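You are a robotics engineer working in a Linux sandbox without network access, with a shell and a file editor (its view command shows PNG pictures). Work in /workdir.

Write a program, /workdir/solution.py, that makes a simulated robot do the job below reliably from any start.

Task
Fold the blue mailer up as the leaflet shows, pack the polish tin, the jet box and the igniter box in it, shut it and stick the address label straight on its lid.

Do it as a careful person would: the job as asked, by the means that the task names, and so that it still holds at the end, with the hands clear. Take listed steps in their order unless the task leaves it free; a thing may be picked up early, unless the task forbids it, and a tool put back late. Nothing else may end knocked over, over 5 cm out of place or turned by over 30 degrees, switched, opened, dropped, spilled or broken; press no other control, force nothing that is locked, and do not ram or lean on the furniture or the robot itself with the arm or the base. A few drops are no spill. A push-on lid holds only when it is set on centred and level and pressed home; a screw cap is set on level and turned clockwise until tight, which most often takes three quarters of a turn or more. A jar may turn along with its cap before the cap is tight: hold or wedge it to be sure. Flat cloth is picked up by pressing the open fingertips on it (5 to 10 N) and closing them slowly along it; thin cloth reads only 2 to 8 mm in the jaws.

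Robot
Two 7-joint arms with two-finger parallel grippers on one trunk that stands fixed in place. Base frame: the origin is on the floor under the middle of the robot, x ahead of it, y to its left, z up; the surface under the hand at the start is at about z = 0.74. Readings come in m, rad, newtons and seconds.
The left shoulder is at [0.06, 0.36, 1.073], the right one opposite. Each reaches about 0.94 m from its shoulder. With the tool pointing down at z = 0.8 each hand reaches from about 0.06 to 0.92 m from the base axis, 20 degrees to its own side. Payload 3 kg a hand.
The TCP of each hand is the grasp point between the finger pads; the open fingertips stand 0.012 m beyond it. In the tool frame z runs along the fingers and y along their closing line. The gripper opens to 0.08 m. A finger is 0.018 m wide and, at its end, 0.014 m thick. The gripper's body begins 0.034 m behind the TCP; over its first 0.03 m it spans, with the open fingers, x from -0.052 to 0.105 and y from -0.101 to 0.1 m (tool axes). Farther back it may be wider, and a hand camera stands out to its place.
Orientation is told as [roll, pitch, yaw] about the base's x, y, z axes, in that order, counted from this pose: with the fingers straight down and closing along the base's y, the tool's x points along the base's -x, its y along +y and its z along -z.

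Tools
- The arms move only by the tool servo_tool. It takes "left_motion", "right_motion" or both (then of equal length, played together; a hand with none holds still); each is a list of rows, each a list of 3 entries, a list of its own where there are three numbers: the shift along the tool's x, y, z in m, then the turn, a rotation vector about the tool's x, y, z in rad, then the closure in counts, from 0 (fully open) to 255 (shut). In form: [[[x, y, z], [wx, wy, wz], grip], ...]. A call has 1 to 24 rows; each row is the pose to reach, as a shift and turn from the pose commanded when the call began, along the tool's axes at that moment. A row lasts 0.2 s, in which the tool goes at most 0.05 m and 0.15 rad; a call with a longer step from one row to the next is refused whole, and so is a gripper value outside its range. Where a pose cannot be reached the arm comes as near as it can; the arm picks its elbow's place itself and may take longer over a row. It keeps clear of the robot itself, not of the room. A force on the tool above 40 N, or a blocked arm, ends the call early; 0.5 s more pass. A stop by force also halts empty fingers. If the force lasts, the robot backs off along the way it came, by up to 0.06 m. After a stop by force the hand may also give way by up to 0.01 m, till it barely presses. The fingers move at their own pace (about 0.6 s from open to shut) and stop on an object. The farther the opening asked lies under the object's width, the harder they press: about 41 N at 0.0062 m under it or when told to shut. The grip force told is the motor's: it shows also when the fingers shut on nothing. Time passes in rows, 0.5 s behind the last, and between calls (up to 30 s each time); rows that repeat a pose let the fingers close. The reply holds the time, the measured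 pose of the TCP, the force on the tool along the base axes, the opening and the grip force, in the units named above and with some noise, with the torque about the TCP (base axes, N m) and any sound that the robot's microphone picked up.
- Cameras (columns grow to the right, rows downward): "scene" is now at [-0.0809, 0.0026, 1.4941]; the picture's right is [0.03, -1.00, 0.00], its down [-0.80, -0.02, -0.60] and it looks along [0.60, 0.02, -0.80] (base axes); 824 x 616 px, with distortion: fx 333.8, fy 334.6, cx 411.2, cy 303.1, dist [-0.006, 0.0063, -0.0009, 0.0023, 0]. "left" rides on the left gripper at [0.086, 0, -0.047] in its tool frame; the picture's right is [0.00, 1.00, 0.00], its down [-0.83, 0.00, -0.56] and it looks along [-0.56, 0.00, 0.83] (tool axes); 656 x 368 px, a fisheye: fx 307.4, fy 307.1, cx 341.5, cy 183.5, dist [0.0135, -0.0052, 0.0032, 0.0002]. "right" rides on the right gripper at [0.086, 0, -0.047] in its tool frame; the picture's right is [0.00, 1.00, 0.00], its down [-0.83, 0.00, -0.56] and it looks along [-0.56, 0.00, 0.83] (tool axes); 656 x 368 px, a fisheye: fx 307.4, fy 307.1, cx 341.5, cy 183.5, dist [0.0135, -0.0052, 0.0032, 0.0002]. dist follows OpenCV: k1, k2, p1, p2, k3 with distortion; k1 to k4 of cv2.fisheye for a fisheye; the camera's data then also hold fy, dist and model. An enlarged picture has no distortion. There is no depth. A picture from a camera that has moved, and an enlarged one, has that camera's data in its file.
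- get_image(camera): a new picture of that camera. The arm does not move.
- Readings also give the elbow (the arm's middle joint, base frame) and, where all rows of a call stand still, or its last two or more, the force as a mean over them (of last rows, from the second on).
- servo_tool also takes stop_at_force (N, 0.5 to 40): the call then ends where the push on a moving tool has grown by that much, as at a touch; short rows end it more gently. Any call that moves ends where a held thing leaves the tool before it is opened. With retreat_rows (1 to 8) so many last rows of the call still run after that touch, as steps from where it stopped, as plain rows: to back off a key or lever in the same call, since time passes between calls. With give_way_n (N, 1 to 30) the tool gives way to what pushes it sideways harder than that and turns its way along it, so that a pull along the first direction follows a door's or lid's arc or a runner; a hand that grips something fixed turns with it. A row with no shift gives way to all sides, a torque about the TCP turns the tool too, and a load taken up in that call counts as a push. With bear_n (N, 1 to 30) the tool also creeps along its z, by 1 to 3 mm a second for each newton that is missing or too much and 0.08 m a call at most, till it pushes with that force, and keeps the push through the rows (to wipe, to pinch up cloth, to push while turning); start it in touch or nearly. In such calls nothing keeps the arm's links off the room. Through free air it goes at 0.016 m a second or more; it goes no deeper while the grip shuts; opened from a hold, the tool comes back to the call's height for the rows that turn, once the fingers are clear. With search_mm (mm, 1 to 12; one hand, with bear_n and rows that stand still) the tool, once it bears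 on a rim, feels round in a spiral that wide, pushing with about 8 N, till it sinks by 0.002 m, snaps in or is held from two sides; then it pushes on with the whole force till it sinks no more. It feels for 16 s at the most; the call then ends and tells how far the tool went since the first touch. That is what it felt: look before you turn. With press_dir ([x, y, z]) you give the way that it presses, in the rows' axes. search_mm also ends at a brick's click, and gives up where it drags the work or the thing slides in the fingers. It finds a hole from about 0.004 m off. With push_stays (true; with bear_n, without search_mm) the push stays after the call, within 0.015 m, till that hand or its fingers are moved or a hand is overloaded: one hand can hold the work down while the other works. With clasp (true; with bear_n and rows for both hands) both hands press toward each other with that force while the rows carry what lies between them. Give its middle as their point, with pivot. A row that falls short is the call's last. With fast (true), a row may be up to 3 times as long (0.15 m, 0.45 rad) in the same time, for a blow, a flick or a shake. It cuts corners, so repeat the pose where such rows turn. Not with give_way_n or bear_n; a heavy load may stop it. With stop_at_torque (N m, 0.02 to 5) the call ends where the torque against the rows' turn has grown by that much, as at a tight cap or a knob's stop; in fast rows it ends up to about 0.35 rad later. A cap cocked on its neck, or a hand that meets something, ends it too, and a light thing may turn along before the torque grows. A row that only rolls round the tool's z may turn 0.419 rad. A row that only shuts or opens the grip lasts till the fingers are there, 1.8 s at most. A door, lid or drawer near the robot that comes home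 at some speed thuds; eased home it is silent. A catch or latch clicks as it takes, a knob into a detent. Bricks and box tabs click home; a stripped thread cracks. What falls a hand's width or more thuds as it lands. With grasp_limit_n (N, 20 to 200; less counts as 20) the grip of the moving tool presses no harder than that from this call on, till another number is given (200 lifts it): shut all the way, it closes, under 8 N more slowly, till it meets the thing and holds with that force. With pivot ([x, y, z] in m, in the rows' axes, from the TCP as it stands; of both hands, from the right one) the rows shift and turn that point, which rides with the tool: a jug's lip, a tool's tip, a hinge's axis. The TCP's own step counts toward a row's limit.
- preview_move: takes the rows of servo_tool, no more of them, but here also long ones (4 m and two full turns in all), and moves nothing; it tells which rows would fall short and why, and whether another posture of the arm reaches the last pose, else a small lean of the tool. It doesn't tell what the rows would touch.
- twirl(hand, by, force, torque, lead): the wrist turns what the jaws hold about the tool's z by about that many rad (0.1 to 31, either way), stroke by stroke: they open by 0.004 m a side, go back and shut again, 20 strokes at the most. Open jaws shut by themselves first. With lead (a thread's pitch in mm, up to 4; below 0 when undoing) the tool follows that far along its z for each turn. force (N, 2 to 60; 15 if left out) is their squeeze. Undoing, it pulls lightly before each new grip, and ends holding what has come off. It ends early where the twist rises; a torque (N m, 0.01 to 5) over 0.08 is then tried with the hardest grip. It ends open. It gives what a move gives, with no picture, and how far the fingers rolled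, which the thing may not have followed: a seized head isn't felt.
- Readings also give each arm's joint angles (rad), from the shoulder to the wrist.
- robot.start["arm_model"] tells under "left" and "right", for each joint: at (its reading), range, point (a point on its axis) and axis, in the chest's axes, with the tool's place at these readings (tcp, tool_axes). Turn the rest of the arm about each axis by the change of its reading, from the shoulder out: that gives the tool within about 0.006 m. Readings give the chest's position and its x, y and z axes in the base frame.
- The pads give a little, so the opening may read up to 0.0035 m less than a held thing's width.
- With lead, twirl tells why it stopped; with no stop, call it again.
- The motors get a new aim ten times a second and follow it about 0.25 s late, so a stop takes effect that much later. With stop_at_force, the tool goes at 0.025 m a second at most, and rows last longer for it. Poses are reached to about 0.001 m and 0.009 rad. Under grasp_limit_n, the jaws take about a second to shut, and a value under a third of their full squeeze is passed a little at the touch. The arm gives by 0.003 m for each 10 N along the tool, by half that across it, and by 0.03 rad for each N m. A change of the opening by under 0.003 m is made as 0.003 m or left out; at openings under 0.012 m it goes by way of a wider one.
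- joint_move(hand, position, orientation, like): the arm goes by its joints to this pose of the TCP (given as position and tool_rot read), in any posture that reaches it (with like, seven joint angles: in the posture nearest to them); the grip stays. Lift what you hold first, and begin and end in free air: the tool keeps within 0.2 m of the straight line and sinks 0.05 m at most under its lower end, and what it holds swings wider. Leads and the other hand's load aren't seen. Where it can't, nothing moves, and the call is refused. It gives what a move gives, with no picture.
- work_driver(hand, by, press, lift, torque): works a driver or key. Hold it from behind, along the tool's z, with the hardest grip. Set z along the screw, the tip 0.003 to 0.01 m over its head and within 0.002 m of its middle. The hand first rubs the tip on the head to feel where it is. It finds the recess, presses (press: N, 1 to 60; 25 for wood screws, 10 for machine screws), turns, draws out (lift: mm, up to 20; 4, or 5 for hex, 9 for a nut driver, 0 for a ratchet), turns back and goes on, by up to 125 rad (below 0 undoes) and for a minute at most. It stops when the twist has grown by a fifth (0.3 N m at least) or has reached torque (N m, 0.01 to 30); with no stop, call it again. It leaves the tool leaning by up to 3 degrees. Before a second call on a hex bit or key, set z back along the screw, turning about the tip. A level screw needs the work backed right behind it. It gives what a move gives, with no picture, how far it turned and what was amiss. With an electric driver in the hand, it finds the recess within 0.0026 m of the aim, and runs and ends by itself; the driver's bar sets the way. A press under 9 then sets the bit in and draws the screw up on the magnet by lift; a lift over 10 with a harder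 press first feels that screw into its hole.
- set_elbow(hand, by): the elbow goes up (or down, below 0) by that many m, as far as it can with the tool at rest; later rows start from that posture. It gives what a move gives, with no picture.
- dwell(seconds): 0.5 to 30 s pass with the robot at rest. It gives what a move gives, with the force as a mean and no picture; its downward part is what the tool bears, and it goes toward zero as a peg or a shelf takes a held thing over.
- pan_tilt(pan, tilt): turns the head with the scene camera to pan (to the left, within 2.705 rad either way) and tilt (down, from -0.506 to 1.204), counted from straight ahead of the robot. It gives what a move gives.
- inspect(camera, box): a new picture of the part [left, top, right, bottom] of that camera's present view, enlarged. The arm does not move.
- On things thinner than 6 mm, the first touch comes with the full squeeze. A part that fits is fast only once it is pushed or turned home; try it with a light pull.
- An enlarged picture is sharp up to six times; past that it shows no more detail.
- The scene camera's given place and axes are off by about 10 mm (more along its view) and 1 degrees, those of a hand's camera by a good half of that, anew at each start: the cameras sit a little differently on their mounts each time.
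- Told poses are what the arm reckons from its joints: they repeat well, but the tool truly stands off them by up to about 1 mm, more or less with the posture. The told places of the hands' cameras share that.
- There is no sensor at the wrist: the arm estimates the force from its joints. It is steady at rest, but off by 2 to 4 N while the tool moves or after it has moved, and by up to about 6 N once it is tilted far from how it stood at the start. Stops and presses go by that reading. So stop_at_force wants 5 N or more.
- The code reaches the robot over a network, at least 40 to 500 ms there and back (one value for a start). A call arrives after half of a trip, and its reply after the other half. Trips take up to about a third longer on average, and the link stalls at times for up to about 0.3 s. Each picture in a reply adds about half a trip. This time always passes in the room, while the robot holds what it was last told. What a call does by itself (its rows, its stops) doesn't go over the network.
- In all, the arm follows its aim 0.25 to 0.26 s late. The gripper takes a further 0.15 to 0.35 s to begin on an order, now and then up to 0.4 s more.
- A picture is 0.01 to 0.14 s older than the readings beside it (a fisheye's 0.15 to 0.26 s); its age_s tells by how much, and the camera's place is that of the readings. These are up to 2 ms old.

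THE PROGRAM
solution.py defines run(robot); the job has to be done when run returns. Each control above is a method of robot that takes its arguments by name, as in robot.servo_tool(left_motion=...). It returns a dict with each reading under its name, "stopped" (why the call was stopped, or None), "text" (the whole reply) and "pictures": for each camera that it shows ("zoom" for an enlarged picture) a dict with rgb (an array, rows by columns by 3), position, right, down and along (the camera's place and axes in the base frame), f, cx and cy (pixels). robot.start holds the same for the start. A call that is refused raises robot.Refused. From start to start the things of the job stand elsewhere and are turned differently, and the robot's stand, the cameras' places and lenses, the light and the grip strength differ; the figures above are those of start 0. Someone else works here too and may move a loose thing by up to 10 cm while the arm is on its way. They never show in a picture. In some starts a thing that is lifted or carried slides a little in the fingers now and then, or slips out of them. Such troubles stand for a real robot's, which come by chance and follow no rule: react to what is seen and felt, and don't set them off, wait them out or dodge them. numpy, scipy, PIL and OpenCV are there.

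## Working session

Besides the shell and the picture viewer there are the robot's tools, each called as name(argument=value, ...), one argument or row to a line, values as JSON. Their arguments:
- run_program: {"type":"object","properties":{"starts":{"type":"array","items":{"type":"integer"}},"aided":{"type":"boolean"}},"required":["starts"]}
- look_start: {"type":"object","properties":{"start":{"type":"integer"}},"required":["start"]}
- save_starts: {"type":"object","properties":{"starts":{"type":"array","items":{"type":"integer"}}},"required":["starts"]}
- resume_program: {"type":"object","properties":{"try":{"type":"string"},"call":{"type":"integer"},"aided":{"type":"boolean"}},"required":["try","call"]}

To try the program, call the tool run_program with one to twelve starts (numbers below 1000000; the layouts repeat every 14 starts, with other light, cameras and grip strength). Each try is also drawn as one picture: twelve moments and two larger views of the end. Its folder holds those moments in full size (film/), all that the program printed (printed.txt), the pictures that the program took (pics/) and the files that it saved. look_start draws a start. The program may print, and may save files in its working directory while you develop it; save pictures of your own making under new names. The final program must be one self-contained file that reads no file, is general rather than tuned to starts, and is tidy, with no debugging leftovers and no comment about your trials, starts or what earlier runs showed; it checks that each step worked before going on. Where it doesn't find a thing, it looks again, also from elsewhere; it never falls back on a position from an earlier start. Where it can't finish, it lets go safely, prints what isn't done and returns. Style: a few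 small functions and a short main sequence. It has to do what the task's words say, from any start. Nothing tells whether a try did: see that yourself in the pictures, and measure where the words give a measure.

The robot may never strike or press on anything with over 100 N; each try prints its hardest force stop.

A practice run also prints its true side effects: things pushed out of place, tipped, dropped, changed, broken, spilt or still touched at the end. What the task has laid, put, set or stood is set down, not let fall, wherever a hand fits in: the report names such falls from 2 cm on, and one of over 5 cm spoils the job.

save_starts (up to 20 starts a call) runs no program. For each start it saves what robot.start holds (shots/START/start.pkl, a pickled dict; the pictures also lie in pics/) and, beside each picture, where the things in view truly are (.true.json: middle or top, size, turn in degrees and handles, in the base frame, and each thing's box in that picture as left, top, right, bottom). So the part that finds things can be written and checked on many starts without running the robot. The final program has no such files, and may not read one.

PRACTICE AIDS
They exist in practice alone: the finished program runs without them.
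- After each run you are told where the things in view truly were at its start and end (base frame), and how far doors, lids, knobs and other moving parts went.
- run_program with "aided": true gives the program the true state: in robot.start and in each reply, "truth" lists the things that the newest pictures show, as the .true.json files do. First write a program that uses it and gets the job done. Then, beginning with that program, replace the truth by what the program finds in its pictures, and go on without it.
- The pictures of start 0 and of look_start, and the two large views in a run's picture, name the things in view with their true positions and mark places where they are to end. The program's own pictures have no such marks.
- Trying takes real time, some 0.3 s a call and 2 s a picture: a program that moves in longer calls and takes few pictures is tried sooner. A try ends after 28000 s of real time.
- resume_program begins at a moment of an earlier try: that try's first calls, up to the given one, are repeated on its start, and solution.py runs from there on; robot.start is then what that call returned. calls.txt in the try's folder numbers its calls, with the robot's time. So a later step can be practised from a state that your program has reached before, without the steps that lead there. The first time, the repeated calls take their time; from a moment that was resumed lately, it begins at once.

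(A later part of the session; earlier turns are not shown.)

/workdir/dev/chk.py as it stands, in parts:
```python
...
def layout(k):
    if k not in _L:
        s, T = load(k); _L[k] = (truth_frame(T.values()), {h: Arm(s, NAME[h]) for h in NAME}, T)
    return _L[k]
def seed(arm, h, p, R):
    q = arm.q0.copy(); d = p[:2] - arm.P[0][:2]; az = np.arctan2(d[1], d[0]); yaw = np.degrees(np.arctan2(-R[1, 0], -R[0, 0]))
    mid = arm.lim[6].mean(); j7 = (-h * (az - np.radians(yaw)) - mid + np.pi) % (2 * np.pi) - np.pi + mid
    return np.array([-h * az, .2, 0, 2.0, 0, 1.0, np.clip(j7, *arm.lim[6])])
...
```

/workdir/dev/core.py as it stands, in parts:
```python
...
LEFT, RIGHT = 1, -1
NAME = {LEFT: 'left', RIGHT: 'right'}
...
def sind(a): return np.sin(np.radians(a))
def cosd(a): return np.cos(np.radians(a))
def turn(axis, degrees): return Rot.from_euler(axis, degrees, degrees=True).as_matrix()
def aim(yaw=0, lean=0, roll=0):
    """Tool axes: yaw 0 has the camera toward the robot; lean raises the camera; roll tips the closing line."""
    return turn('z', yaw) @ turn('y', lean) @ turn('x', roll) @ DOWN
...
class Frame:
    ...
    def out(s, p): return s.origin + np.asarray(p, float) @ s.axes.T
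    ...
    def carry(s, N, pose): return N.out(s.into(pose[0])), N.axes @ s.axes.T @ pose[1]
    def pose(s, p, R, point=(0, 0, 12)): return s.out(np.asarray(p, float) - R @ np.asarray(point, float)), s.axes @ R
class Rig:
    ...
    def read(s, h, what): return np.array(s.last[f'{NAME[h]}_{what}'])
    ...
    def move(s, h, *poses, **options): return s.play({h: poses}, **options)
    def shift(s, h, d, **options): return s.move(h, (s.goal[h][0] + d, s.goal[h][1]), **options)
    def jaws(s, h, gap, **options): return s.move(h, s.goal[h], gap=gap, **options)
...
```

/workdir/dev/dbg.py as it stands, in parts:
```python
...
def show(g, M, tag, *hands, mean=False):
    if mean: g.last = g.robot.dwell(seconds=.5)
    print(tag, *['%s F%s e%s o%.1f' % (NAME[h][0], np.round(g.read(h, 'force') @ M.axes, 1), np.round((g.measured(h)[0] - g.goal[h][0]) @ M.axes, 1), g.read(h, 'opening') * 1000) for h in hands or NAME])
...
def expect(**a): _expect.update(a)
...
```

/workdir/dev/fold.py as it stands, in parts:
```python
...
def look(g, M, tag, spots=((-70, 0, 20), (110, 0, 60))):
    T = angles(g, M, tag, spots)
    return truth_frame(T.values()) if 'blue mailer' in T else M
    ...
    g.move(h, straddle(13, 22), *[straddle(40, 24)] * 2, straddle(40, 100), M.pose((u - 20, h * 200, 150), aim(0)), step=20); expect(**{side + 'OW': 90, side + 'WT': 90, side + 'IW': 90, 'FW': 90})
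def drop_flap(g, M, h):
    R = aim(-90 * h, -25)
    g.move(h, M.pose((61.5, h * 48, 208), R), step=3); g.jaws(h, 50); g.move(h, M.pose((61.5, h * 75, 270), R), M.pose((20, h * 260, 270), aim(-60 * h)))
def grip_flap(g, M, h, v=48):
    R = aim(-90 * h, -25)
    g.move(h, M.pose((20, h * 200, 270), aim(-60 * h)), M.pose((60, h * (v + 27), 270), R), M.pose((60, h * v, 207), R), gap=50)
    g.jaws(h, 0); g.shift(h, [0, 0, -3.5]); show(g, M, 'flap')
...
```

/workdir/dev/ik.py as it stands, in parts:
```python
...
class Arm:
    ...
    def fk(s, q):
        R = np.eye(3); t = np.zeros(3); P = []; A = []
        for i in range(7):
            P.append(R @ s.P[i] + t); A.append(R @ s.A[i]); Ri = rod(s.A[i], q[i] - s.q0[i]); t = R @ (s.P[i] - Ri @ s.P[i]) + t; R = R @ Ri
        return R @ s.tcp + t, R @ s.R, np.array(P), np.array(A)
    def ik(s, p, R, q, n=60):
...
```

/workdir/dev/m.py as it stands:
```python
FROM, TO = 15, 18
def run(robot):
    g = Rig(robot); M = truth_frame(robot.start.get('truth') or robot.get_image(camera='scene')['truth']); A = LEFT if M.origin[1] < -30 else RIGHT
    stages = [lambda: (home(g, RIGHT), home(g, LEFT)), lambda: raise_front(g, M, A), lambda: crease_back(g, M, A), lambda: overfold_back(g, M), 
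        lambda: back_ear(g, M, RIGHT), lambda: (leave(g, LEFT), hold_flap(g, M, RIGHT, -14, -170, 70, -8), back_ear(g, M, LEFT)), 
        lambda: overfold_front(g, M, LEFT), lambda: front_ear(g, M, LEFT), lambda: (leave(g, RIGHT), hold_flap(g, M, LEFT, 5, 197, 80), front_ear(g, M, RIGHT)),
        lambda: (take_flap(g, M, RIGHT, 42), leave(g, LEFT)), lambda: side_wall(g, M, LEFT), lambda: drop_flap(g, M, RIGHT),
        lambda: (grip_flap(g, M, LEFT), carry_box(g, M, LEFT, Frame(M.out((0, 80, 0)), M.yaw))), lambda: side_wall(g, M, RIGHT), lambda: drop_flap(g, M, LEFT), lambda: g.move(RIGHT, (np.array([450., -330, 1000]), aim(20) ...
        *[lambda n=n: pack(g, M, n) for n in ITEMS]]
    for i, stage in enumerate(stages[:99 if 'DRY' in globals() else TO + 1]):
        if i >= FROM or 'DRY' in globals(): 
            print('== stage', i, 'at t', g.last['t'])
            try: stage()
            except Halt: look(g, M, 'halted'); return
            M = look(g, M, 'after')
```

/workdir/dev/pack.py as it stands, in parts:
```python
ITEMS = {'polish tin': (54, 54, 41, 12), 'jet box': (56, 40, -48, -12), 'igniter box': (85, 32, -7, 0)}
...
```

resume_program(
  try="072_start0",
  call=169,
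  aided=true,
)

```text
start 0: the program ran to its end; ended at 334 s after 41 calls; force stops 0; side effects: none; picture: runs/073_start0/film.png
truly, at the start (base frame, m): blue mailer middle [0.424, 0.026, 0.741], turned -85.0 degrees; polish tin middle [0.383, 0.353, 0.757], turned -48.0 degrees; blue mailer inside top [0.428, 0.027, 0.743], turned -85.0 degrees; jet box middle [0.42, 0.427, 0.757], turned 4.0 degrees; igniter box middle [0.484, 0.385, 0.757], turned -91.0 degrees; address label middle [0.516, -0.352, 0.815], turned -70.0 degrees; spares board middle [0.492, 0.386, 0.744], turned -87.0 degrees; blue mailer back wall middle [0.517, 0.034, 0.741], turned to -0.0 degrees (shut 90.0, open 0.0); blue mailer right back ear middle [0.526, -0.088, 0.741], turned to 0.0 degrees (shut 90.0, open 0.0); blue mailer right outer wall middle [0.435, -0.103, 0.741], turned to 0.0 degrees (shut 90.0, open 0.0); blue mailer right wall top middle [0.438, -0.138, 0.741], turned to 0.0 degrees (shut 90.0, open 0.0); blue mailer right lid wing middle [0.618, -0.069, 0.741], turned to 0.0 degrees (shut 90.0, open 0.0); blue mailer lid middle [0.608, 0.041, 0.741], turned to -0.0 degrees (shut 90.0, open 0.0); blue mailer right inner wall middle [0.44, -0.172, 0.741], turned to 0.0 degrees (shut 90.0, open 0.0); blue mailer front wall middle [0.332, 0.019, 0.741], turned to 0.0 degrees (shut 90.0, open 0.0); blue mailer right front ear middle [0.343, -0.103, 0.741], turned to -0.0 degrees (shut 90.0, open 0.0)
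truly, at the end (base frame, m): blue mailer middle [0.495, 0.104, 0.741], turned -84.0 degrees; polish tin middle [0.492, 0.146, 0.751], turned -2.0 degrees; blue mailer inside top [0.499, 0.105, 0.743], turned -84.0 degrees; jet box middle [0.501, 0.056, 0.751], turned 6.0 degrees; igniter box middle [0.496, 0.098, 0.751], turned 6.0 degrees; address label middle [0.516, -0.352, 0.815], turned -70.0 degrees; blue mailer tuck flap middle [0.556, 0.111, 0.952], turned to -0.6 degrees (shut 90.0, open 0.0); blue mailer lid middle [0.557, 0.111, 0.864], turned to 0.6 degrees (shut 90.0, open 0.0); blue mailer left lid wing middle [0.545, 0.22, 0.865], turned to 0.6 degrees (shut 90.0, open 0.0); blue mailer left wall top middle [0.485, 0.199, 0.805], turned to 87.4 degrees (shut 90.0, open 0.0); blue mailer left inner wall middle [0.486, 0.195, 0.774], turned to 91.9 degrees (shut 90.0, open 0.0); blue mailer left outer wall middle [0.485, 0.202, 0.773], turned to 89.6 degrees (shut 90.0, open 0.0); blue mailer front wall middle [0.434, 0.098, 0.773], turned to 89.3 degrees (shut 90.0, open 0.0); blue mailer back wall middle [0.557, 0.111, 0.773], turned to 89.6 degrees (shut 90.0, open 0.0); blue mailer right wall top middle [0.505, 0.009, 0.804], turned to 90.5 degrees (shut 90.0, open 0.0); blue mailer right lid wing middle [0.568, 0.001, 0.865], turned to 0.0 degrees (shut 90.0, open 0.0)
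truly, parts that move: blue mailer back wall turns from 90 (shut) to 0 (open) degrees: -0 at the start, -0 to 89.6 on the way, 89.6 at the end; blue mailer right back ear turns from 90 (shut) to 0 (open) degrees: 0 at the start, 0 to 91.7 on the way, 89.5 at the end; blue mailer right outer wall turns from 90 (shut) to 0 (open) degrees: 0 at the start, 0 to 90.5 on the way, 89.6 at the end; blue mailer right wall top turns from 90 (shut) to 0 (open) degrees: 0 at the start, -0.4 to 98.1 on the way, 90.5 at the end; blue mailer right lid wing turns from 90 (shut) to 0 (open) degrees: 0 at the start, 0 to 0 on the way, 0 at the end; blue mailer lid turns from 90 (shut) to 0 (open) degrees: -0 at the start, -0 to 3.1 on the way, 0.6 at the end; blue mailer right inner wall turns from 90 (shut) to 0 (open) degrees: 0 at the start, 0 to 106 on the way, 88.8 at the end; blue mailer front wall turns from 90 (shut) to 0 (open) degrees: 0 at the start, 0 to 89.3 on the way, 89.3 at the end
== stage 15 at t 277.4
after (lid at 89.6) [0. 0. 1.] y0 t0 LBE=89.5 LFE=89.5 LIW=91.9 LLW=0.6 LOW=89.6 LWT=87.4 lid=0.6 TF=-0.6
== stage 16 at t 279.7
polish tin [383. 353. 757.] -48.0 -40
gripped l F[-1.4 -0.7  0.1] e[ 0.6  1.4 -0.7] o51.9
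low l F[-1.4  0.8 -2.7] e[ 0.1  0.8 -0.1] o51.9
open l F[-1.4  0.8 -2.2] e[ 0.1  0.7 -0.1] o60.8
   polish tin [ 1. 42. 11.] -8.0
   jet box [-41. 329.  17.] -2.0
   igniter box [ 18. 281.  17.] -97.0
after [0. 0. 1.] y0 t0 BW=89.6 FW=89.3 LBE=89.5 LFE=89.5 LIW=91.9 LLW=0.6 LOW=89.6 LWT=87.4 lid=0.6 TF=-0.6
== stage 17 at t 297.1
jet box [420. 427. 757.] 4.0 4.0
gripped l F[-0.4  0.9  0.3] e[-0.1  0.3 -0.1] o39.0
low l F[-0.9 -0.5 -1.1] e[-0.   0.3 -0.7] o39.0
open l F[-1.  -0.5 -0.8] e[-0.   0.4 -0.7] o47.1
   polish tin [ 1. 42. 11.] -8.0
   jet box [  1. -48.  11.] 0.0
   igniter box [ 18. 281.  17.] -97.0
after [0. 0. 1.] y0 t0 BW=89.6 FW=89.3 LFE=89.5 LIW=91.9 LLW=0.6 LWT=87.4 lid=0.6 RWT=90.5 TF=-0.6
== stage 18 at t 313.7
igniter box [484. 385. 757.] -91.0 -91.0
gripped l F[-1.8  0.3 -2.1] e[ 0.6  0.9 -0.6] o30.9
low l F[-1.8 -0.2 -1.2] e[-0.   0.9 -0.9] o30.9
open l F[-1.8 -0.2 -0.9] e[-0.1  0.9 -0.8] o39.0
   polish tin [ 1. 42. 11.] -8.0
   jet box [  1. -48.  11.] 0.0
   igniter box [ 0. -6. 11.] 0.0
after [0. 0. 1.] y0 t0 BW=89.6 FW=89.3 LBE=89.5 LFE=89.5 LIW=91.9 LLW=0.6 LOW=89.6 LWT=87.4 lid=0.6 TF=-0.6
```

```bash
cd /workdir && cat > dev/shut.py <<'E'
def behind(push, R): return push * (1.5 + np.abs(push @ R[:, :2]) @ (9, 7))
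def wing_grip(M, h, gap, out=0): return (*M.pose((63 - gap / 2, h * (63 + out), 146), aim(-90 * h, -72)), gap)
def fold_wing(g, M, h):
    R, side = aim(-90 * h, -72), NAME[h][0].upper(); expect(**{side + 'LW': None})
    def at(a, d=(0, 0, 0)):
        p = np.array([61.5, h * 87, 146]) + np.interp(a, [0, 90, 140], [42, 40, 36]) * np.array([-sind(a), h * cosd(a), 0])
        return (*M.pose(p - behind(np.array([-cosd(a), -h * sind(a), 0]), R) + d, R, (0, -h * 32, 12)), 50)
    g.move(h, M.pose((70, h * 250, 210), aim(-90 * h, -30)), at(-12, (0, h * 50, 15)), at(-12), gap=50)
    g.move(h, *[at(a) for a in range(-6, 91, 8)], step=10); show(g, M, 'wing'); look(g, M, '  ', [(50, h * 60, 130)])
    g.move(h, *[at(a) for a in range(98, 141, 8)], step=10); show(g, M, 'wing'); look(g, M, '  ', [(50, h * 60, 130)])
    g.move(h, *[(*M.pose((np.interp(gap, [20, 50], [53, 60]) if gap > 20 else 63 - gap / 2, h * 63, 146), R), gap) for gap in (44, 38, 32, 26, 20, 14, 14, 8, 8, 8)], step=6); show(g, M, 'wing'); look(g, M, '  ', [(50, h * 60, 130)])
    g.move(h, *[wing_grip(M, h, 3)[:2] + (0,)] * 4); show(g, M, 'wing'); look(g, M, '  ', [(50, h * 60, 130)])
def free_wing(g, M, h, N=None):
    lift = (lambda pose: pose) if N is None else (lambda pose: (*M.carry(N, pose), pose[2]))
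    at = lambda gap, out=0: lift((*M.pose((66 - gap / 2 if gap < 14 else 69 - gap / 2, h * (63 + out), 146), aim(-90 * h, -72)), gap))
    g.move(h, *[at(gap) for gap in (12, 12, 20, 28, 36, 44, 50, 50)], at(50, 45), step=8); g.move(h, at(50, 100)); expect(**{NAME[h][0].upper() + 'LW': 90})
def lid_frame(M, a):
    N = Frame(M.origin, M.yaw); N.axes = M.axes @ turn('y', -a); N.origin = M.out((61.5, 0, 64.5)) - N.axes @ [61.5, 0, 64.5]; return N
def tip_lid(g, M, h, top=45):
    held = g.goal[h]; expect(lid=None)
    g.move(h, *[M.carry(lid_frame(M, a), held) for a in range(5, top + 1, 5)], step=10); expect(lid=top); show(g, M, 'tipped')
def apex(a): return np.array([61.5 - 119.6 * sind(a), 0, 64.5 + 119.6 * cosd(a)])
def straddle_lid(M, h, a, flap, gap=72):
    depth = min((gap - 1.5 / cosd(a) - 1.5) / (np.tan(np.radians(a)) + np.tan(np.radians(180 - a - flap))), 43)
    return (*M.pose(apex(a) + [gap / 2 - 1.5 - depth * np.tan(np.radians(180 - a - flap)), h * 20, -depth], aim(-90 * h, -10)), gap)
def fold_tuck(g, M, h, lid=45):
    R = aim(-90 * h, -10); expect(TF=None)
    def at(a, d=(0, 0, 0)):
        p = apex(lid) + [0, h * 20, 0] + 45 * np.array([-sind(a), 0, cosd(a)])
        return (*M.pose(p - behind(np.array([-cosd(a), 0, -sind(a)]), R) + d, R, (0, -h * 43, 12)), 72)
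    g.move(h, at(lid - 10, (10, 0, 50)), at(lid - 10), gap=72)
    g.move(h, *[at(a) for a in range(lid, lid + 101, 10)], straddle_lid(M, h, lid, 110), step=10); show(g, M, 'tuck')
def shut_lid(g, M, h):
    expect(lid=None)
    for part in ((50, 54, 58), (61, 64, 67), (70, 73, 76), (80, 84, 87)):
        g.move(h, *[straddle_lid(M, h, a, np.interp(a, [64, 72, 87], [110, 101, 88])) for a in part], step=4); show(g, M, 'shut', h); look(g, M, '  ', [(-30, 0, 70)])
E
python3 - <<'E'
s=open('/workdir/dev/m.py').read()
s=s.replace("for n in ITEMS]]","""for n in ITEMS],
        lambda: (g.move(LEFT, M.pose((30, 260, 230), aim(-45))), grip_flap(g, M, RIGHT, 10)), lambda: fold_wing(g, M, LEFT), lambda: (free_wing(g, M, LEFT), drop_flap(g, M, RIGHT, 10)),
        lambda: (g.move(LEFT, M.pose((30, 230, 260), aim(-80, -30))), grip_flap(g, M, LEFT, 10)), lambda: fold_wing(g, M, RIGHT), lambda: (drop_flap(g, M, LEFT, 10), tip_lid(g, M, RIGHT)), lambda: fold_tuck(g, M, LEFT), 
        lambda: free_wing(g, M, RIGHT, lid_frame(M, 45)), lambda: shut_lid(g, M, LEFT)]""").replace("FROM, TO = 15, 18","FROM, TO = 19, 23")
open('/workdir/dev/m.py','w').write(s)
s=open('/workdir/dev/fold.py').read()
s=s.replace("""def drop_flap(g, M, h):
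    R = aim(-90 * h, -25)
    g.move(h, M.pose((61.5, h * 48, 208), R), step=3); g.jaws(h, 50); g.move(h, M.pose((61.5, h * 75, 270), R)""","""def drop_flap(g, M, h, v=48):
    R = aim(-90 * h, -25)
    g.move(h, M.pose((61.5, h * v, 208), R), step=3); g.jaws(h, 50); g.move(h, M.pose((61.5, h * (v + 27), 270), R)""")
open('/workdir/dev/fold.py','w').write(s)
E
./mk dev/fold.py dev/pack.py dev/shut.py dev/m.py && python3 dev/dry.py 0 4 | grep -vE "pack|_ear|side_wall|crease|overfold|raise_"
```

```text
<lambda>:352>grip_flap:273 r body/TF 1  in 0,4
<lambda>:352>grip_flap:274 r body/TF -2  in 0,4
<lambda>:352>drop_flap:270 r body/TF 2  in 0,4
<lambda>:353>grip_flap:273 l body/TF 1  in 0,4
<lambda>:353>grip_flap:274 l body/TF -2  in 0,4
<lambda>:353>drop_flap:270 l body/TF 2  in 0,4
<lambda>:353>tip_lid:327 r joint 0.0 j7 in 4,0
<lambda>:353>fold_tuck:338 l body/lid -2  in 0,4
<lambda>:354>free_wing:322 r joint 0.0 j7 in 0,4
calls, rows (178, 1343)
```

```bash
cd /workdir && cat > /tmp/t.py <<'E'
exec(open('/workdir/dev/chk.py').read()); exec(open('/workdir/dev/shut.py').read())
_,arms,T=layout(0); h=RIGHT; a=arms[h]; print(a.lim.round(2).T)
M=Frame((490,20,740),0)
for lean in (-72,-55):
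    q=seed(a,h,np.array([.55,-.2,.9]),aim(90))
    for l in np.linspace(0,lean,8):
        p,R=M.pose((61,-63,146),aim(90,l)); q,e,m=a.ik(p/1000,R,q,40)
    for f in range(0,61,15):
        pp,RR=M.carry(lid_frame(M,f),(p,R)); q,e,m=a.ik(pp/1000,RR,q,60); print(lean,f,round(e*1000,1),m.min().round(2),m.argmin()+1,q.round(2), (a.fk(q)[2][3]*1000).round())
E
python3 /tmp/t.py
```

```text
[[-2.86 -1.73 -2.86  0.1  -2.86 -0.58 -3.65]
 [ 2.86  1.73  2.86  3.04  2.86  3.12  2.08]]
-72 0 0.0 0.84 4 [-0.22  0.51  0.54  2.2   1.53  0.95 -2.62] [ 279. -366. 1315.]
-72 15 0.0 0.66 7 [-0.22  0.46  0.56  2.3   1.69  0.93 -2.99] [ 267. -362. 1326.]
-72 30 0.0 0.27 7 [-0.2   0.43  0.54  2.37  1.85  0.95 -3.37] [ 262. -358. 1330.]
-72 45 1.2 0.0 7 [ 0.54  0.39 -0.19  2.46  2.09  1.25 -3.65] [ 237. -273. 1334.]
-72 60 0.0 0.0 7 [ 1.46  0.84 -0.99  2.55  2.55  1.78 -3.64] [ 157. -104. 1251.]
-55 0 0.0 0.82 4 [-0.1   0.4   0.51  2.21  1.37  0.71 -2.39] [ 252. -338. 1336.]
-55 15 0.0 0.72 4 [-0.1   0.34  0.56  2.32  1.7   0.61 -2.85] [ 235. -333. 1348.]
-55 30 0.0 0.28 7 [-0.06  0.31  0.54  2.39  2.06  0.63 -3.37] [ 226. -327. 1353.]
-55 45 0.0 0.0 7 [ 0.97  0.3  -0.47  2.51  2.39  0.95 -3.65] [ 184. -245. 1353.]
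-55 60 0.1 0.01 7 [ 1.7   0.73 -1.04  2.62  2.78  1.37 -3.64] [ 101. -112. 1281.]
```

```bash
cd /workdir && sed -i 's/grip_flap(g, M, RIGHT, 10)/grip_flap(g, M, RIGHT)/; s/grip_flap(g, M, LEFT, 10)/grip_flap(g, M, LEFT)/; s/drop_flap(g, M, RIGHT, 10)/drop_flap(g, M, RIGHT)/; s/drop_flap(g, M, LEFT, 10)/drop_flap(g, M, LEFT)/; s/lid_frame(M, 45)/lid_frame(M, 30)/' dev/m.py && sed -i 's/top=45/top=30/; s/lid=45/lid=30/; s/((50, 54, 58), (61/((35, 40, 45, 50, 54, 58), (61/' dev/shut.py && ./mk dev/fold.py dev/pack.py dev/shut.py dev/m.py && python3 dev/dry.py 0 4 | grep -vE "pack|_ear|side_wall|crease|overfold|raise_"; tail -4 runs/073_start0/calls.txt
```

```text
<lambda>:353>fold_tuck:338 l body/lid -2  in 0,4
calls, rows (178, 1345)
207 333.6 s servo_tool
208 333.6 s get_image
209 333.7 s inspect
210 333.8 s inspect
```

```bash
cd /workdir && python3 - <<'E'
s=open('/workdir/dev/shut.py').read()
a=s.index('def straddle_lid'); b=s.index('def fold_tuck')
s=s[:a]+'''def straddle_lid(M, h, a, flap):
    near, far, card = np.tan(np.radians(180 - a - flap)), np.tan(np.radians(a)), 1.5 / cosd(a) + 1.5
    gap = min(40 * (near + far) + card, 78); depth = (gap - card) / (near + far)
    return (*M.pose(apex(a) + [gap / 2 - 1.5 - depth * near, h * 10, -depth], aim(-90 * h, -5)), gap)
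'''+s[b:]
s=s.replace("R = aim(-90 * h, -10); expect(TF","R = aim(-90 * h, -5); expect(TF").replace("[0, h * 20, 0] + 45","[0, h * 10, 0] + 45").replace("(0, -h * 43, 12)), 72)","(0, -h * 37, 12)), 60)").replace("at(lid - 10), gap=72)","at(lid - 10), gap=60)")
open('/workdir/dev/shut.py','w').write(s)
E
./mk dev/fold.py dev/pack.py dev/shut.py dev/m.py && python3 dev/dry.py 0 4 | grep -vE "pack|_ear|side_wall|crease|overfold|raise_"
```

```text
calls, rows (178, 1345)
```

resume_program(
  try="073_start0",
  call=207,
  aided=true,
)

```text
start 0: the program ran to its end; ended at 386 s after 43 calls; force stops 0; side effects: kit box lid is still touched; kit box flap is still touched; kit box right dust is still touched; picture: runs/074_start0/film.png
truly, at the start (base frame, m): blue mailer middle [0.424, 0.026, 0.741], turned -85.0 degrees; polish tin middle [0.383, 0.353, 0.757], turned -48.0 degrees; blue mailer inside top [0.428, 0.027, 0.743], turned -85.0 degrees; jet box middle [0.42, 0.427, 0.757], turned 4.0 degrees; igniter box middle [0.484, 0.385, 0.757], turned -91.0 degrees; address label middle [0.516, -0.352, 0.815], turned -70.0 degrees; spares board middle [0.492, 0.386, 0.744], turned -87.0 degrees; blue mailer back wall middle [0.517, 0.034, 0.741], turned to -0.0 degrees (shut 90.0, open 0.0); blue mailer right back ear middle [0.526, -0.088, 0.741], turned to 0.0 degrees (shut 90.0, open 0.0); blue mailer right outer wall middle [0.435, -0.103, 0.741], turned to 0.0 degrees (shut 90.0, open 0.0); blue mailer right wall top middle [0.438, -0.138, 0.741], turned to 0.0 degrees (shut 90.0, open 0.0); blue mailer right lid wing middle [0.618, -0.069, 0.741], turned to 0.0 degrees (shut 90.0, open 0.0); blue mailer lid middle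 [0.608, 0.041, 0.741], turned to -0.0 degrees (shut 90.0, open 0.0); blue mailer right inner wall middle [0.44, -0.172, 0.741], turned to 0.0 degrees (shut 90.0, open 0.0); blue mailer front wall middle [0.332, 0.019, 0.741], turned to 0.0 degrees (shut 90.0, open 0.0); blue mailer right front ear middle [0.343, -0.103, 0.741], turned to -0.0 degrees (shut 90.0, open 0.0)
truly, at the end (base frame, m): blue mailer middle [0.497, 0.103, 0.741], turned -84.0 degrees; polish tin middle [0.494, 0.146, 0.751], turned -3.0 degrees; blue mailer inside top [0.501, 0.104, 0.743], turned -84.0 degrees; jet box middle [0.502, 0.055, 0.751], turned 6.0 degrees; igniter box middle [0.498, 0.097, 0.751], turned 6.0 degrees; address label middle [0.516, -0.352, 0.815], turned -70.0 degrees; blue mailer right lid wing middle [0.561, 0.046, 0.865], turned to 172.0 degrees (shut 90.0, open 0.0); blue mailer tuck flap middle [0.557, 0.11, 0.952], turned to 0.1 degrees (shut 90.0, open 0.0); blue mailer lid middle [0.558, 0.11, 0.864], turned to -0.2 degrees (shut 90.0, open 0.0); blue mailer left lid wing middle [0.525, 0.191, 0.865], turned to 96.0 degrees (shut 90.0, open 0.0); blue mailer right wall top middle [0.507, 0.009, 0.805], turned to 90.4 degrees (shut 90.0, open 0.0); blue mailer right back ear middle [0.541, 0.012, 0.772], turned to 89.5 degrees (shut 90.0, open 0.0); blue mailer right inner wall middle [0.507, 0.012, 0.773], turned to 88.9 degrees (shut 90.0, open 0.0); blue mailer right outer wall middle [0.507, 0.005, 0.773], turned to 89.6 degrees (shut 90.0, open 0.0); blue mailer back wall middle [0.558, 0.11, 0.773], turned to 90.3 degrees (shut 90.0, open 0.0); blue mailer right front ear middle [0.473, 0.005, 0.772], turned to 89.5 degrees (shut 90.0, open 0.0)
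truly, parts that move: blue mailer back wall turns from 90 (shut) to 0 (open) degrees: -0 at the start, -0 to 90.3 on the way, 90.3 at the end; blue mailer right back ear turns from 90 (shut) to 0 (open) degrees: 0 at the start, 0 to 89.5 on the way, 89.5 at the end; blue mailer right outer wall turns from 90 (shut) to 0 (open) degrees: 0 at the start, 0 to 89.6 on the way, 89.6 at the end; blue mailer right wall top turns from 90 (shut) to 0 (open) degrees: 0 at the start, 0 to 90.5 on the way, 90.4 at the end; blue mailer right lid wing turns from 90 (shut) to 0 (open) degrees: 0 at the start, 0 to 172 on the way, 172 at the end; blue mailer lid turns from 90 (shut) to 0 (open) degrees: -0 at the start, -0.3 to 1.5 on the way, -0.2 at the end; blue mailer right inner wall turns from 90 (shut) to 0 (open) degrees: 0 at the start, 0 to 88.9 on the way, 88.9 at the end; blue mailer front wall turns from 90 (shut) to 0 (open) degrees: 0 at the start, 0 to 89.4 on the way, 89.4 at the end
== stage 19 at t 333.6
flap l F[-0.9 -0.   0. ] e[ 0.1 -0.3  0. ] o39.0 r F[0.9 0.7 6.1] e[ 0.2 -0.3  3.7] o2.6
after [0. 0. 1.] y0 t0 BW=89.7 LLW=0.6 lid=1.1 RBE=89.5 RFE=89.5 RIW=88.8 ROW=89.6 RWT=90.5 TF=-0.9
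== stage 20 at t 341.9
wing l F[ 0.2 -0.7 -1.5] e[-0.5  0.4  0.1] o50.1 r F[ 1.2 -0.1  6.1] e[ 0.4 -0.6  3.7] o2.6
   [-1. -1.  1.] y1 t0 BW=90.1 LIW=91.9 LLW=88.6 LOW=89.6 LWT=87.4 RBE=89.5 RWT=90.5
wing l F[-2.6 -0.5 -1.4] e[-0.9 -0.4  0.8] o50.1 r F[ 2.3 -0.   5.5] e[ 0.4 -1.1  3.6] o2.6
   [0. 0. 2.] y0 t0 BW=90.1 FW=89.4 LIW=91.9 LLW=136.9 LOW=89.6 LWT=87.4 RWT=90.5
wing l F[-3.2 -2.6 -2.1] e[-0.3 -0.7  0.7] o8.7 r F[ 3.  -0.1  5.7] e[ 0.4 -0.9  3.6] o2.6
   [0. 0. 2.] y0 t0 BW=90.3 FW=89.4 LIW=92.0 LLW=168.3 LOW=89.6 LWT=87.3 RWT=90.4
wing l F[-4.  -1.7 -1.3] e[-0.9 -0.4  0.3] o5.5 r F[3.6 0.5 5.7] e[ 0.7 -1.   3.6] o2.6
   [0. 0. 2.] y0 t0 BW=90.2 FW=89.4 LIW=92.0 LLW=172.0 LOW=89.6 LWT=87.3 RWT=90.4 TF=0.6
after [0. 0. 2.] y0 t0 BW=90.2 FW=89.4 LFE=89.5 LIW=92.0 LLW=172.0 LOW=89.6 LWT=87.3 RWT=90.4 TF=0.6
== stage 21 at t 355.5
after [ 1. -1.  1.] y0 t0 BW=90.2 FW=89.4 LFE=89.5 LIW=92.0 LLW=96.0 LOW=89.6 LWT=87.3
== stage 22 at t 365.2
flap l F[-0.9 -1.9 11. ] e[ 0.8 -0.4  3.6] o2.6 r F[0.9 0.8 0.6] e[-0.5  0.2  0.4] o50.3
after [0. 0. 2.] y0 t0 BW=90.2 FW=89.4 LFE=89.5 LIW=92.0 LLW=96.0 LOW=89.6 LWT=87.3 RWT=90.4
== stage 23 at t 372.3
wing l F[-2.6  0.3 11.1] e[ 0.4 -0.6  3.6] o2.6 r F[ 3.9 -5.1 -2.9] e[-0.6 -1.3  0.5] o50.1
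   [-2.  1.  2.] y-1 t0 BW=90.2 LLW=96.0 RBE=89.5 RFE=89.5 RIW=88.9 RLW=86.9 ROW=89.6 RWT=90.4 TF=-0.8
wing l F[-0.4  1.7 11.5] e[ 1.1 -0.4  3.5] o2.6 r F[ 1.8 -4.2 -2. ] e[-0.8 -0.9  0.3] o50.4
   [0. 0. 2.] y0 t0 BW=90.2 LLW=96.0 RBE=89.5 RFE=89.5 RIW=88.9 RLW=136.0 ROW=89.6 RWT=90.4
STOPPED stopped in row 10 (right hand): the held thing left the tool; the comm
wing l F[-1.2  0.2  0.5] e[0.1 0.1 0. ] o2.6 r F[ 0.8 -2.9 -0.5] e[-0.3 -0.2  0.3] o8.1
   [0. 0. 2.] y0 t0 BW=90.3 LLW=96.0 RBE=89.5 RFE=89.5 RIW=88.9 RLW=168.9 ROW=89.6 RWT=90.4
wing l F[ 1.2  0.2 -1. ] e[0.7 0.1 0.1] o2.6 r F[-1.9 -2.1 -0.2] e[-0.6 -0.2  0.1] o5.3
   [ 1. -0.  1.] y0 t0 BW=90.3 LLW=96.0 RBE=89.5 RFE=89.5 RIW=88.9 RLW=172.0 ROW=89.6 RWT=90.4
after [ 1. -0.  1.] y0 t0 BW=90.3 LLW=96.0 RBE=89.5 RFE=89.5 RIW=88.9 RLW=172.0 ROW=89.6 RWT=90.4
```

```bash
cd /workdir && sed -i 's/FROM, TO = 19, 23/FROM, TO = 24, 27/' dev/m.py && ./mk dev/fold.py dev/pack.py dev/shut.py dev/m.py && tail -5 runs/074_start0/calls.txt
```

```text
246 384.6 s inspect
247 386.1 s servo_tool
248 386.1 s inspect
249 386.2 s inspect
250 386.3 s inspect
```

resume_program(
  try="074_start0",
  call=247,
  aided=true,
)

```text
start 0: the program ran to its end; ended at 410 s after 25 calls; force stops 0; side effects: kit box lid is still touched; kit box flap is still touched; picture: runs/075_start0/film.png
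truly, at the start (base frame, m): blue mailer middle [0.424, 0.026, 0.741], turned -85.0 degrees; polish tin middle [0.383, 0.353, 0.757], turned -48.0 degrees; blue mailer inside top [0.428, 0.027, 0.743], turned -85.0 degrees; jet box middle [0.42, 0.427, 0.757], turned 4.0 degrees; igniter box middle [0.484, 0.385, 0.757], turned -91.0 degrees; address label middle [0.516, -0.352, 0.815], turned -70.0 degrees; spares board middle [0.492, 0.386, 0.744], turned -87.0 degrees; blue mailer back wall middle [0.517, 0.034, 0.741], turned to -0.0 degrees (shut 90.0, open 0.0); blue mailer right back ear middle [0.526, -0.088, 0.741], turned to 0.0 degrees (shut 90.0, open 0.0); blue mailer right outer wall middle [0.435, -0.103, 0.741], turned to 0.0 degrees (shut 90.0, open 0.0); blue mailer right wall top middle [0.438, -0.138, 0.741], turned to 0.0 degrees (shut 90.0, open 0.0); blue mailer right lid wing middle [0.618, -0.069, 0.741], turned to 0.0 degrees (shut 90.0, open 0.0); blue mailer lid middle [0.608, 0.041, 0.741], turned to -0.0 degrees (shut 90.0, open 0.0); blue mailer right inner wall middle [0.44, -0.172, 0.741], turned to 0.0 degrees (shut 90.0, open 0.0); blue mailer front wall middle [0.332, 0.019, 0.741], turned to 0.0 degrees (shut 90.0, open 0.0); blue mailer right front ear middle [0.343, -0.103, 0.741], turned to -0.0 degrees (shut 90.0, open 0.0)
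truly, at the end (base frame, m): blue mailer middle [0.503, 0.106, 0.741], turned -87.0 degrees; polish tin middle [0.501, 0.149, 0.751], turned -6.0 degrees; blue mailer inside top [0.507, 0.106, 0.743], turned -87.0 degrees; jet box middle [0.505, 0.057, 0.751], turned 3.0 degrees; igniter box middle [0.502, 0.1, 0.751], turned 3.0 degrees; address label middle [0.516, -0.352, 0.815], turned -70.0 degrees; blue mailer lid middle [0.504, 0.106, 0.814], turned to 79.6 degrees (shut 90.0, open 0.0); blue mailer tuck flap middle [0.445, 0.103, 0.796], turned to 98.2 degrees (shut 90.0, open 0.0); blue mailer front wall middle [0.441, 0.103, 0.773], turned to 89.5 degrees (shut 90.0, open 0.0); blue mailer left lid wing middle [0.495, 0.19, 0.792], turned to 95.9 degrees (shut 90.0, open 0.0); blue mailer left wall top middle [0.498, 0.201, 0.805], turned to 86.8 degrees (shut 90.0, open 0.0); blue mailer back wall middle [0.564, 0.109, 0.773], turned to 90.9 degrees (shut 90.0, open 0.0); blue mailer left inner wall middle [0.498, 0.197, 0.774], turned to 92.5 degrees (shut 90.0, open 0.0); blue mailer right lid wing middle [0.504, 0.024, 0.792], turned to 103.1 degrees (shut 90.0, open 0.0); blue mailer right wall top middle [0.508, 0.011, 0.805], turned to 90.0 degrees (shut 90.0, open 0.0); blue mailer left outer wall middle [0.498, 0.204, 0.773], turned to 89.6 degrees (shut 90.0, open 0.0)
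truly, parts that move: blue mailer back wall turns from 90 (shut) to 0 (open) degrees: -0 at the start, -0 to 91.2 on the way, 90.9 at the end; blue mailer right back ear turns from 90 (shut) to 0 (open) degrees: 0 at the start, 0 to 0 on the way, 0 at the end; blue mailer right outer wall turns from 90 (shut) to 0 (open) degrees: 0 at the start, 0 to 89.6 on the way, 89.6 at the end; blue mailer right wall top turns from 90 (shut) to 0 (open) degrees: 0 at the start, 0 to 90.5 on the way, 90 at the end; blue mailer right lid wing turns from 90 (shut) to 0 (open) degrees: 0 at the start, 0 to 172 on the way, 103.1 at the end; blue mailer lid turns from 90 (shut) to 0 (open) degrees: -0 at the start, -0.5 to 79.6 on the way, 79.6 at the end; blue mailer right inner wall turns from 90 (shut) to 0 (open) degrees: 0 at the start, 0 to 89 on the way, 89 at the end; blue mailer front wall turns from 90 (shut) to 0 (open) degrees: 0 at the start, 0 to 89.5 on the way, 89.5 at the end
== stage 24 at t 386.1
tipped l F[-0.5 -0.7  0.1] e[0.1 0.  0.1] o49.5 r F[ 5.  -1.5 -0.8] e[1.3 0.5 1.1] o4.9
after [4. 3. 2.] y-3 t0 BW=91.2 FW=89.5 LLW=96.0 LWT=87.2 lid=28.0 RFE=89.5 RIW=89.0 RLW=172.0 ROW=89.6 RWT=90.4
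== stage 25 at t 391.7
tuck l F[-1.7  1.   3.6] e[-1.  -0.2  1. ] o59.7 r F[ 0.8  0.1 -0.3] e[ 0.7  0.9 -0. ] o4.9
after [ 1. -0.  1.] y0 t0 BW=91.2 FW=89.5 LLW=95.9 LWT=87.2 lid=29.2 RFE=89.5 RIW=89.0 RLW=172.0 ROW=89.6 RWT=90.4 TF=109.6
== stage 26 at t 397.7
after [ 1. -0.  1.] y0 t0 BW=91.2 FW=89.5 LLW=95.9 LWT=87.2 lid=29.2 RIW=89.0 RLW=103.3 ROW=89.6 RWT=90.4 TF=109.5
== stage 27 at t 402.2
shut l F[-3.8 -1.   6.8] e[-0.5 -0.6  3.4] o77.0
   [ 1. -0.  1.] y0 t0 BW=91.0 FW=89.5 LFE=89.5 LIW=92.3 LLW=95.9 LWT=87.0 lid=53.1 RLW=103.2 RWT=90.2 TF=109.8
shut l F[-0.4  1.2  7.3] e[ 0.2 -0.9  3.1] o77.4
   [ 1. -0.  1.] y0 t0 BW=91.2 FW=89.5 LFE=89.5 LIW=92.3 LLW=95.9 LWT=87.0 lid=61.1 RLW=103.2 RWT=90.2 TF=108.2
shut l F[ 1.  -1.2  6.8] e[ 0.9 -0.6  3.8] o77.4
   [0. 0. 1.] y0 t0 BW=91.2 FW=89.5 LFE=89.5 LIW=92.5 LLW=95.9 LWT=86.9 lid=68.9 RLW=103.2 RWT=90.1 TF=103.2
shut l F[-4.6 -1.2 11.7] e[ 0.1 -0.9  4.2] o77.7
   [0. 0. 1.] y0 t0 BW=90.9 FW=89.5 LFE=89.5 LIW=92.5 LLW=95.9 LWT=86.8 lid=79.5 RLW=103.1 RWT=90.0 TF=98.3
after [0. 0. 1.] y0 t0 BW=90.9 FW=89.5 LFE=89.5 LIW=92.5 LLW=95.9 LOW=89.6 LWT=86.8 lid=79.6 RLW=103.1 RWT=90.0 TF=98.2
```

```bash
cd /workdir && cat >> dev/shut.py <<'E'
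def press_home(g, M, h):
    for k in range(3):
        g.shift(h, [0, 0, -3], step=1.5); show(g, M, 'home', h); look(g, M, '  ', [(-30, 0, 70)])
    for k in range(4):
        g.shift(h, [0, 0, 8], step=4); show(g, M, 'up', h); look(g, M, '  ', [(-30, 0, 70)])
E
sed -i 's/lambda: shut_lid(g, M, LEFT)\]/lambda: shut_lid(g, M, LEFT), lambda: press_home(g, M, LEFT)]/; s/FROM, TO = 24, 27/FROM, TO = 28, 28/' dev/m.py && ./mk dev/fold.py dev/pack.py dev/shut.py dev/m.py && tail -5 runs/075_start0/calls.txt
```

```text
268 408.0 s inspect
269 409.2 s servo_tool
270 409.3 s inspect
271 409.4 s inspect
272 409.5 s inspect
```

resume_program(
  try="075_start0",
  call=269,
  aided=true,
)

```text
start 0: the program ran to its end; ended at 418 s after 17 calls; force stops 0; side effects: none; picture: runs/076_start0/film.png
truly, at the start (base frame, m): blue mailer middle [0.424, 0.026, 0.741], turned -85.0 degrees; polish tin middle [0.383, 0.353, 0.757], turned -48.0 degrees; blue mailer inside top [0.428, 0.027, 0.743], turned -85.0 degrees; jet box middle [0.42, 0.427, 0.757], turned 4.0 degrees; igniter box middle [0.484, 0.385, 0.757], turned -91.0 degrees; address label middle [0.516, -0.352, 0.815], turned -70.0 degrees; spares board middle [0.492, 0.386, 0.744], turned -87.0 degrees; blue mailer back wall middle [0.517, 0.034, 0.741], turned to -0.0 degrees (shut 90.0, open 0.0); blue mailer right back ear middle [0.526, -0.088, 0.741], turned to 0.0 degrees (shut 90.0, open 0.0); blue mailer right outer wall middle [0.435, -0.103, 0.741], turned to 0.0 degrees (shut 90.0, open 0.0); blue mailer right wall top middle [0.438, -0.138, 0.741], turned to 0.0 degrees (shut 90.0, open 0.0); blue mailer right lid wing middle [0.618, -0.069, 0.741], turned to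 0.0 degrees (shut 90.0, open 0.0); blue mailer lid middle [0.608, 0.041, 0.741], turned to -0.0 degrees (shut 90.0, open 0.0); blue mailer right inner wall middle [0.44, -0.172, 0.741], turned to 0.0 degrees (shut 90.0, open 0.0); blue mailer front wall middle [0.332, 0.019, 0.741], turned to 0.0 degrees (shut 90.0, open 0.0); blue mailer right front ear middle [0.343, -0.103, 0.741], turned to -0.0 degrees (shut 90.0, open 0.0)
truly, at the end (base frame, m): blue mailer middle [0.504, 0.106, 0.741], turned -87.0 degrees; polish tin middle [0.502, 0.149, 0.751], turned -6.0 degrees; address label middle [0.516, -0.352, 0.815], turned -70.0 degrees; blue mailer lid middle [0.505, 0.106, 0.806], turned to 88.7 degrees (shut 90.0, open 0.0); blue mailer tuck flap middle [0.445, 0.103, 0.779], turned to 90.9 degrees (shut 90.0, open 0.0); blue mailer front wall middle [0.442, 0.103, 0.773], turned to 89.9 degrees (shut 90.0, open 0.0); blue mailer left wall top middle [0.499, 0.201, 0.805], turned to 86.7 degrees (shut 90.0, open 0.0); blue mailer left lid wing middle [0.5, 0.19, 0.783], turned to 95.9 degrees (shut 90.0, open 0.0); blue mailer right wall top middle [0.508, 0.011, 0.805], turned to 90.0 degrees (shut 90.0, open 0.0); blue mailer left inner wall middle [0.499, 0.197, 0.774], turned to 92.6 degrees (shut 90.0, open 0.0); blue mailer back wall middle [0.565, 0.109, 0.773], turned to 89.9 degrees (shut 90.0, open 0.0); blue mailer right lid wing middle [0.508, 0.024, 0.783], turned to 103.1 degrees (shut 90.0, open 0.0); blue mailer left outer wall middle [0.499, 0.204, 0.773], turned to 89.6 degrees (shut 90.0, open 0.0); blue mailer right outer wall middle [0.508, 0.008, 0.773], turned to 89.6 degrees (shut 90.0, open 0.0); blue mailer right inner wall middle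 [0.508, 0.015, 0.774], turned to 89.4 degrees (shut 90.0, open 0.0); spares board middle [0.492, 0.386, 0.744], turned -87.0 degrees
truly, parts that move: blue mailer back wall turns from 90 (shut) to 0 (open) degrees: -0 at the start, -0 to 91.2 on the way, 89.9 at the end; blue mailer right back ear turns from 90 (shut) to 0 (open) degrees: 0 at the start, 0 to 0 on the way, 0 at the end; blue mailer right outer wall turns from 90 (shut) to 0 (open) degrees: 0 at the start, 0 to 89.6 on the way, 89.6 at the end; blue mailer right wall top turns from 90 (shut) to 0 (open) degrees: 0 at the start, 0 to 90.4 on the way, 90 at the end; blue mailer right lid wing turns from 90 (shut) to 0 (open) degrees: 0 at the start, 0 to 172 on the way, 103.1 at the end; blue mailer lid turns from 90 (shut) to 0 (open) degrees: -0 at the start, -0.5 to 88.9 on the way, 88.7 at the end; blue mailer right inner wall turns from 90 (shut) to 0 (open) degrees: 0 at the start, 0 to 89.4 on the way, 89.4 at the end; blue mailer front wall turns from 90 (shut) to 0 (open) degrees: 0 at the start, 0 to 89.9 on the way, 89.9 at the end
== stage 28 at t 409.2
home l F[-4.3 -0.4 11.4] e[-0.2 -0.1  1. ] o78.0
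   [0. 0. 1.] y0 t0 BW=90.7 FW=89.5 LBE=89.6 LFE=89.5 LIW=92.5 LLW=95.9 LOW=89.6 LWT=86.8 lid=82.2 RIW=89.3 RLW=103.1 RWT=90.0 TF=96.3
home l F[-4.6  0.8 13.4] e[0.  0.  1.4] o78.3
   [0. 0. 2.] y0 t0 BW=90.1 FW=89.5 LBE=89.5 LFE=89.5 LIW=92.5 LLW=95.9 LOW=89.6 LWT=86.8 lid=86.0 RIW=89.3 RLW=103.1 RWT=90.0 TF=93.2
home l F[-4.4  1.2 15.6] e[ 0.4 -0.1  2.9] o78.4
   [0. 0. 1.] y0 t0 BW=89.6 FW=89.9 LBE=89.5 LFE=89.5 LIW=92.6 LLW=95.9 LOW=89.6 LWT=86.7 lid=88.9 RIW=89.3 RLW=103.1 RWT=90.0 TF=90.6
up l F[-2.2 -0.2  2.2] e[-0.5  0.  -3.4] o80.0
   [ 1. -0.  1.] y0 t0 BW=89.9 FW=89.9 LBE=89.5 LFE=89.5 LIW=92.6 LLW=95.9 LOW=89.6 LWT=86.7 lid=88.6 RIW=89.4 RLW=103.1 RWT=90.0 TF=90.9
up l F[-0.4 -0.6 -2.3] e[-0.6  0.4 -4.4] o80.0
   [ 1. -0.  1.] y0 t0 BW=89.9 FW=89.9 LBE=89.5 LFE=89.5 LIW=92.6 LLW=95.9 LOW=89.6 LWT=86.7 lid=88.7 RIW=89.4 RLW=103.1 RWT=90.0 TF=90.9
up l F[-1.6 -0.1 -1.9] e[-0.2  0.7 -3.9] o80.0
   [ 1. -0.  1.] y0 t0 BW=89.9 FW=89.9 LBE=89.5 LFE=89.5 LIW=92.6 LLW=95.9 LOW=89.6 LWT=86.7 lid=88.7 RIW=89.4 RLW=103.1 RWT=90.0 TF=90.9
up l F[-1.2 -0.4 -1.6] e[-0.4  0.2 -4.6] o80.0
   [ 1. -0.  1.] y0 t0 BW=89.9 FW=89.9 LBE=89.5 LFE=89.5 LIW=92.6 LLW=95.9 LOW=89.6 LWT=86.7 lid=88.7 RLW=103.1 ROW=89.6 RWT=90.0 TF=90.9
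after [ 1. -0.  1.] y0 t0 BW=89.9 FW=89.9 LBE=89.5 LFE=89.5 LIW=92.6 LLW=95.9 LOW=89.6 LWT=86.7 lid=88.7 RLW=103.1 ROW=89.6 RWT=90.0 TF=90.9
```

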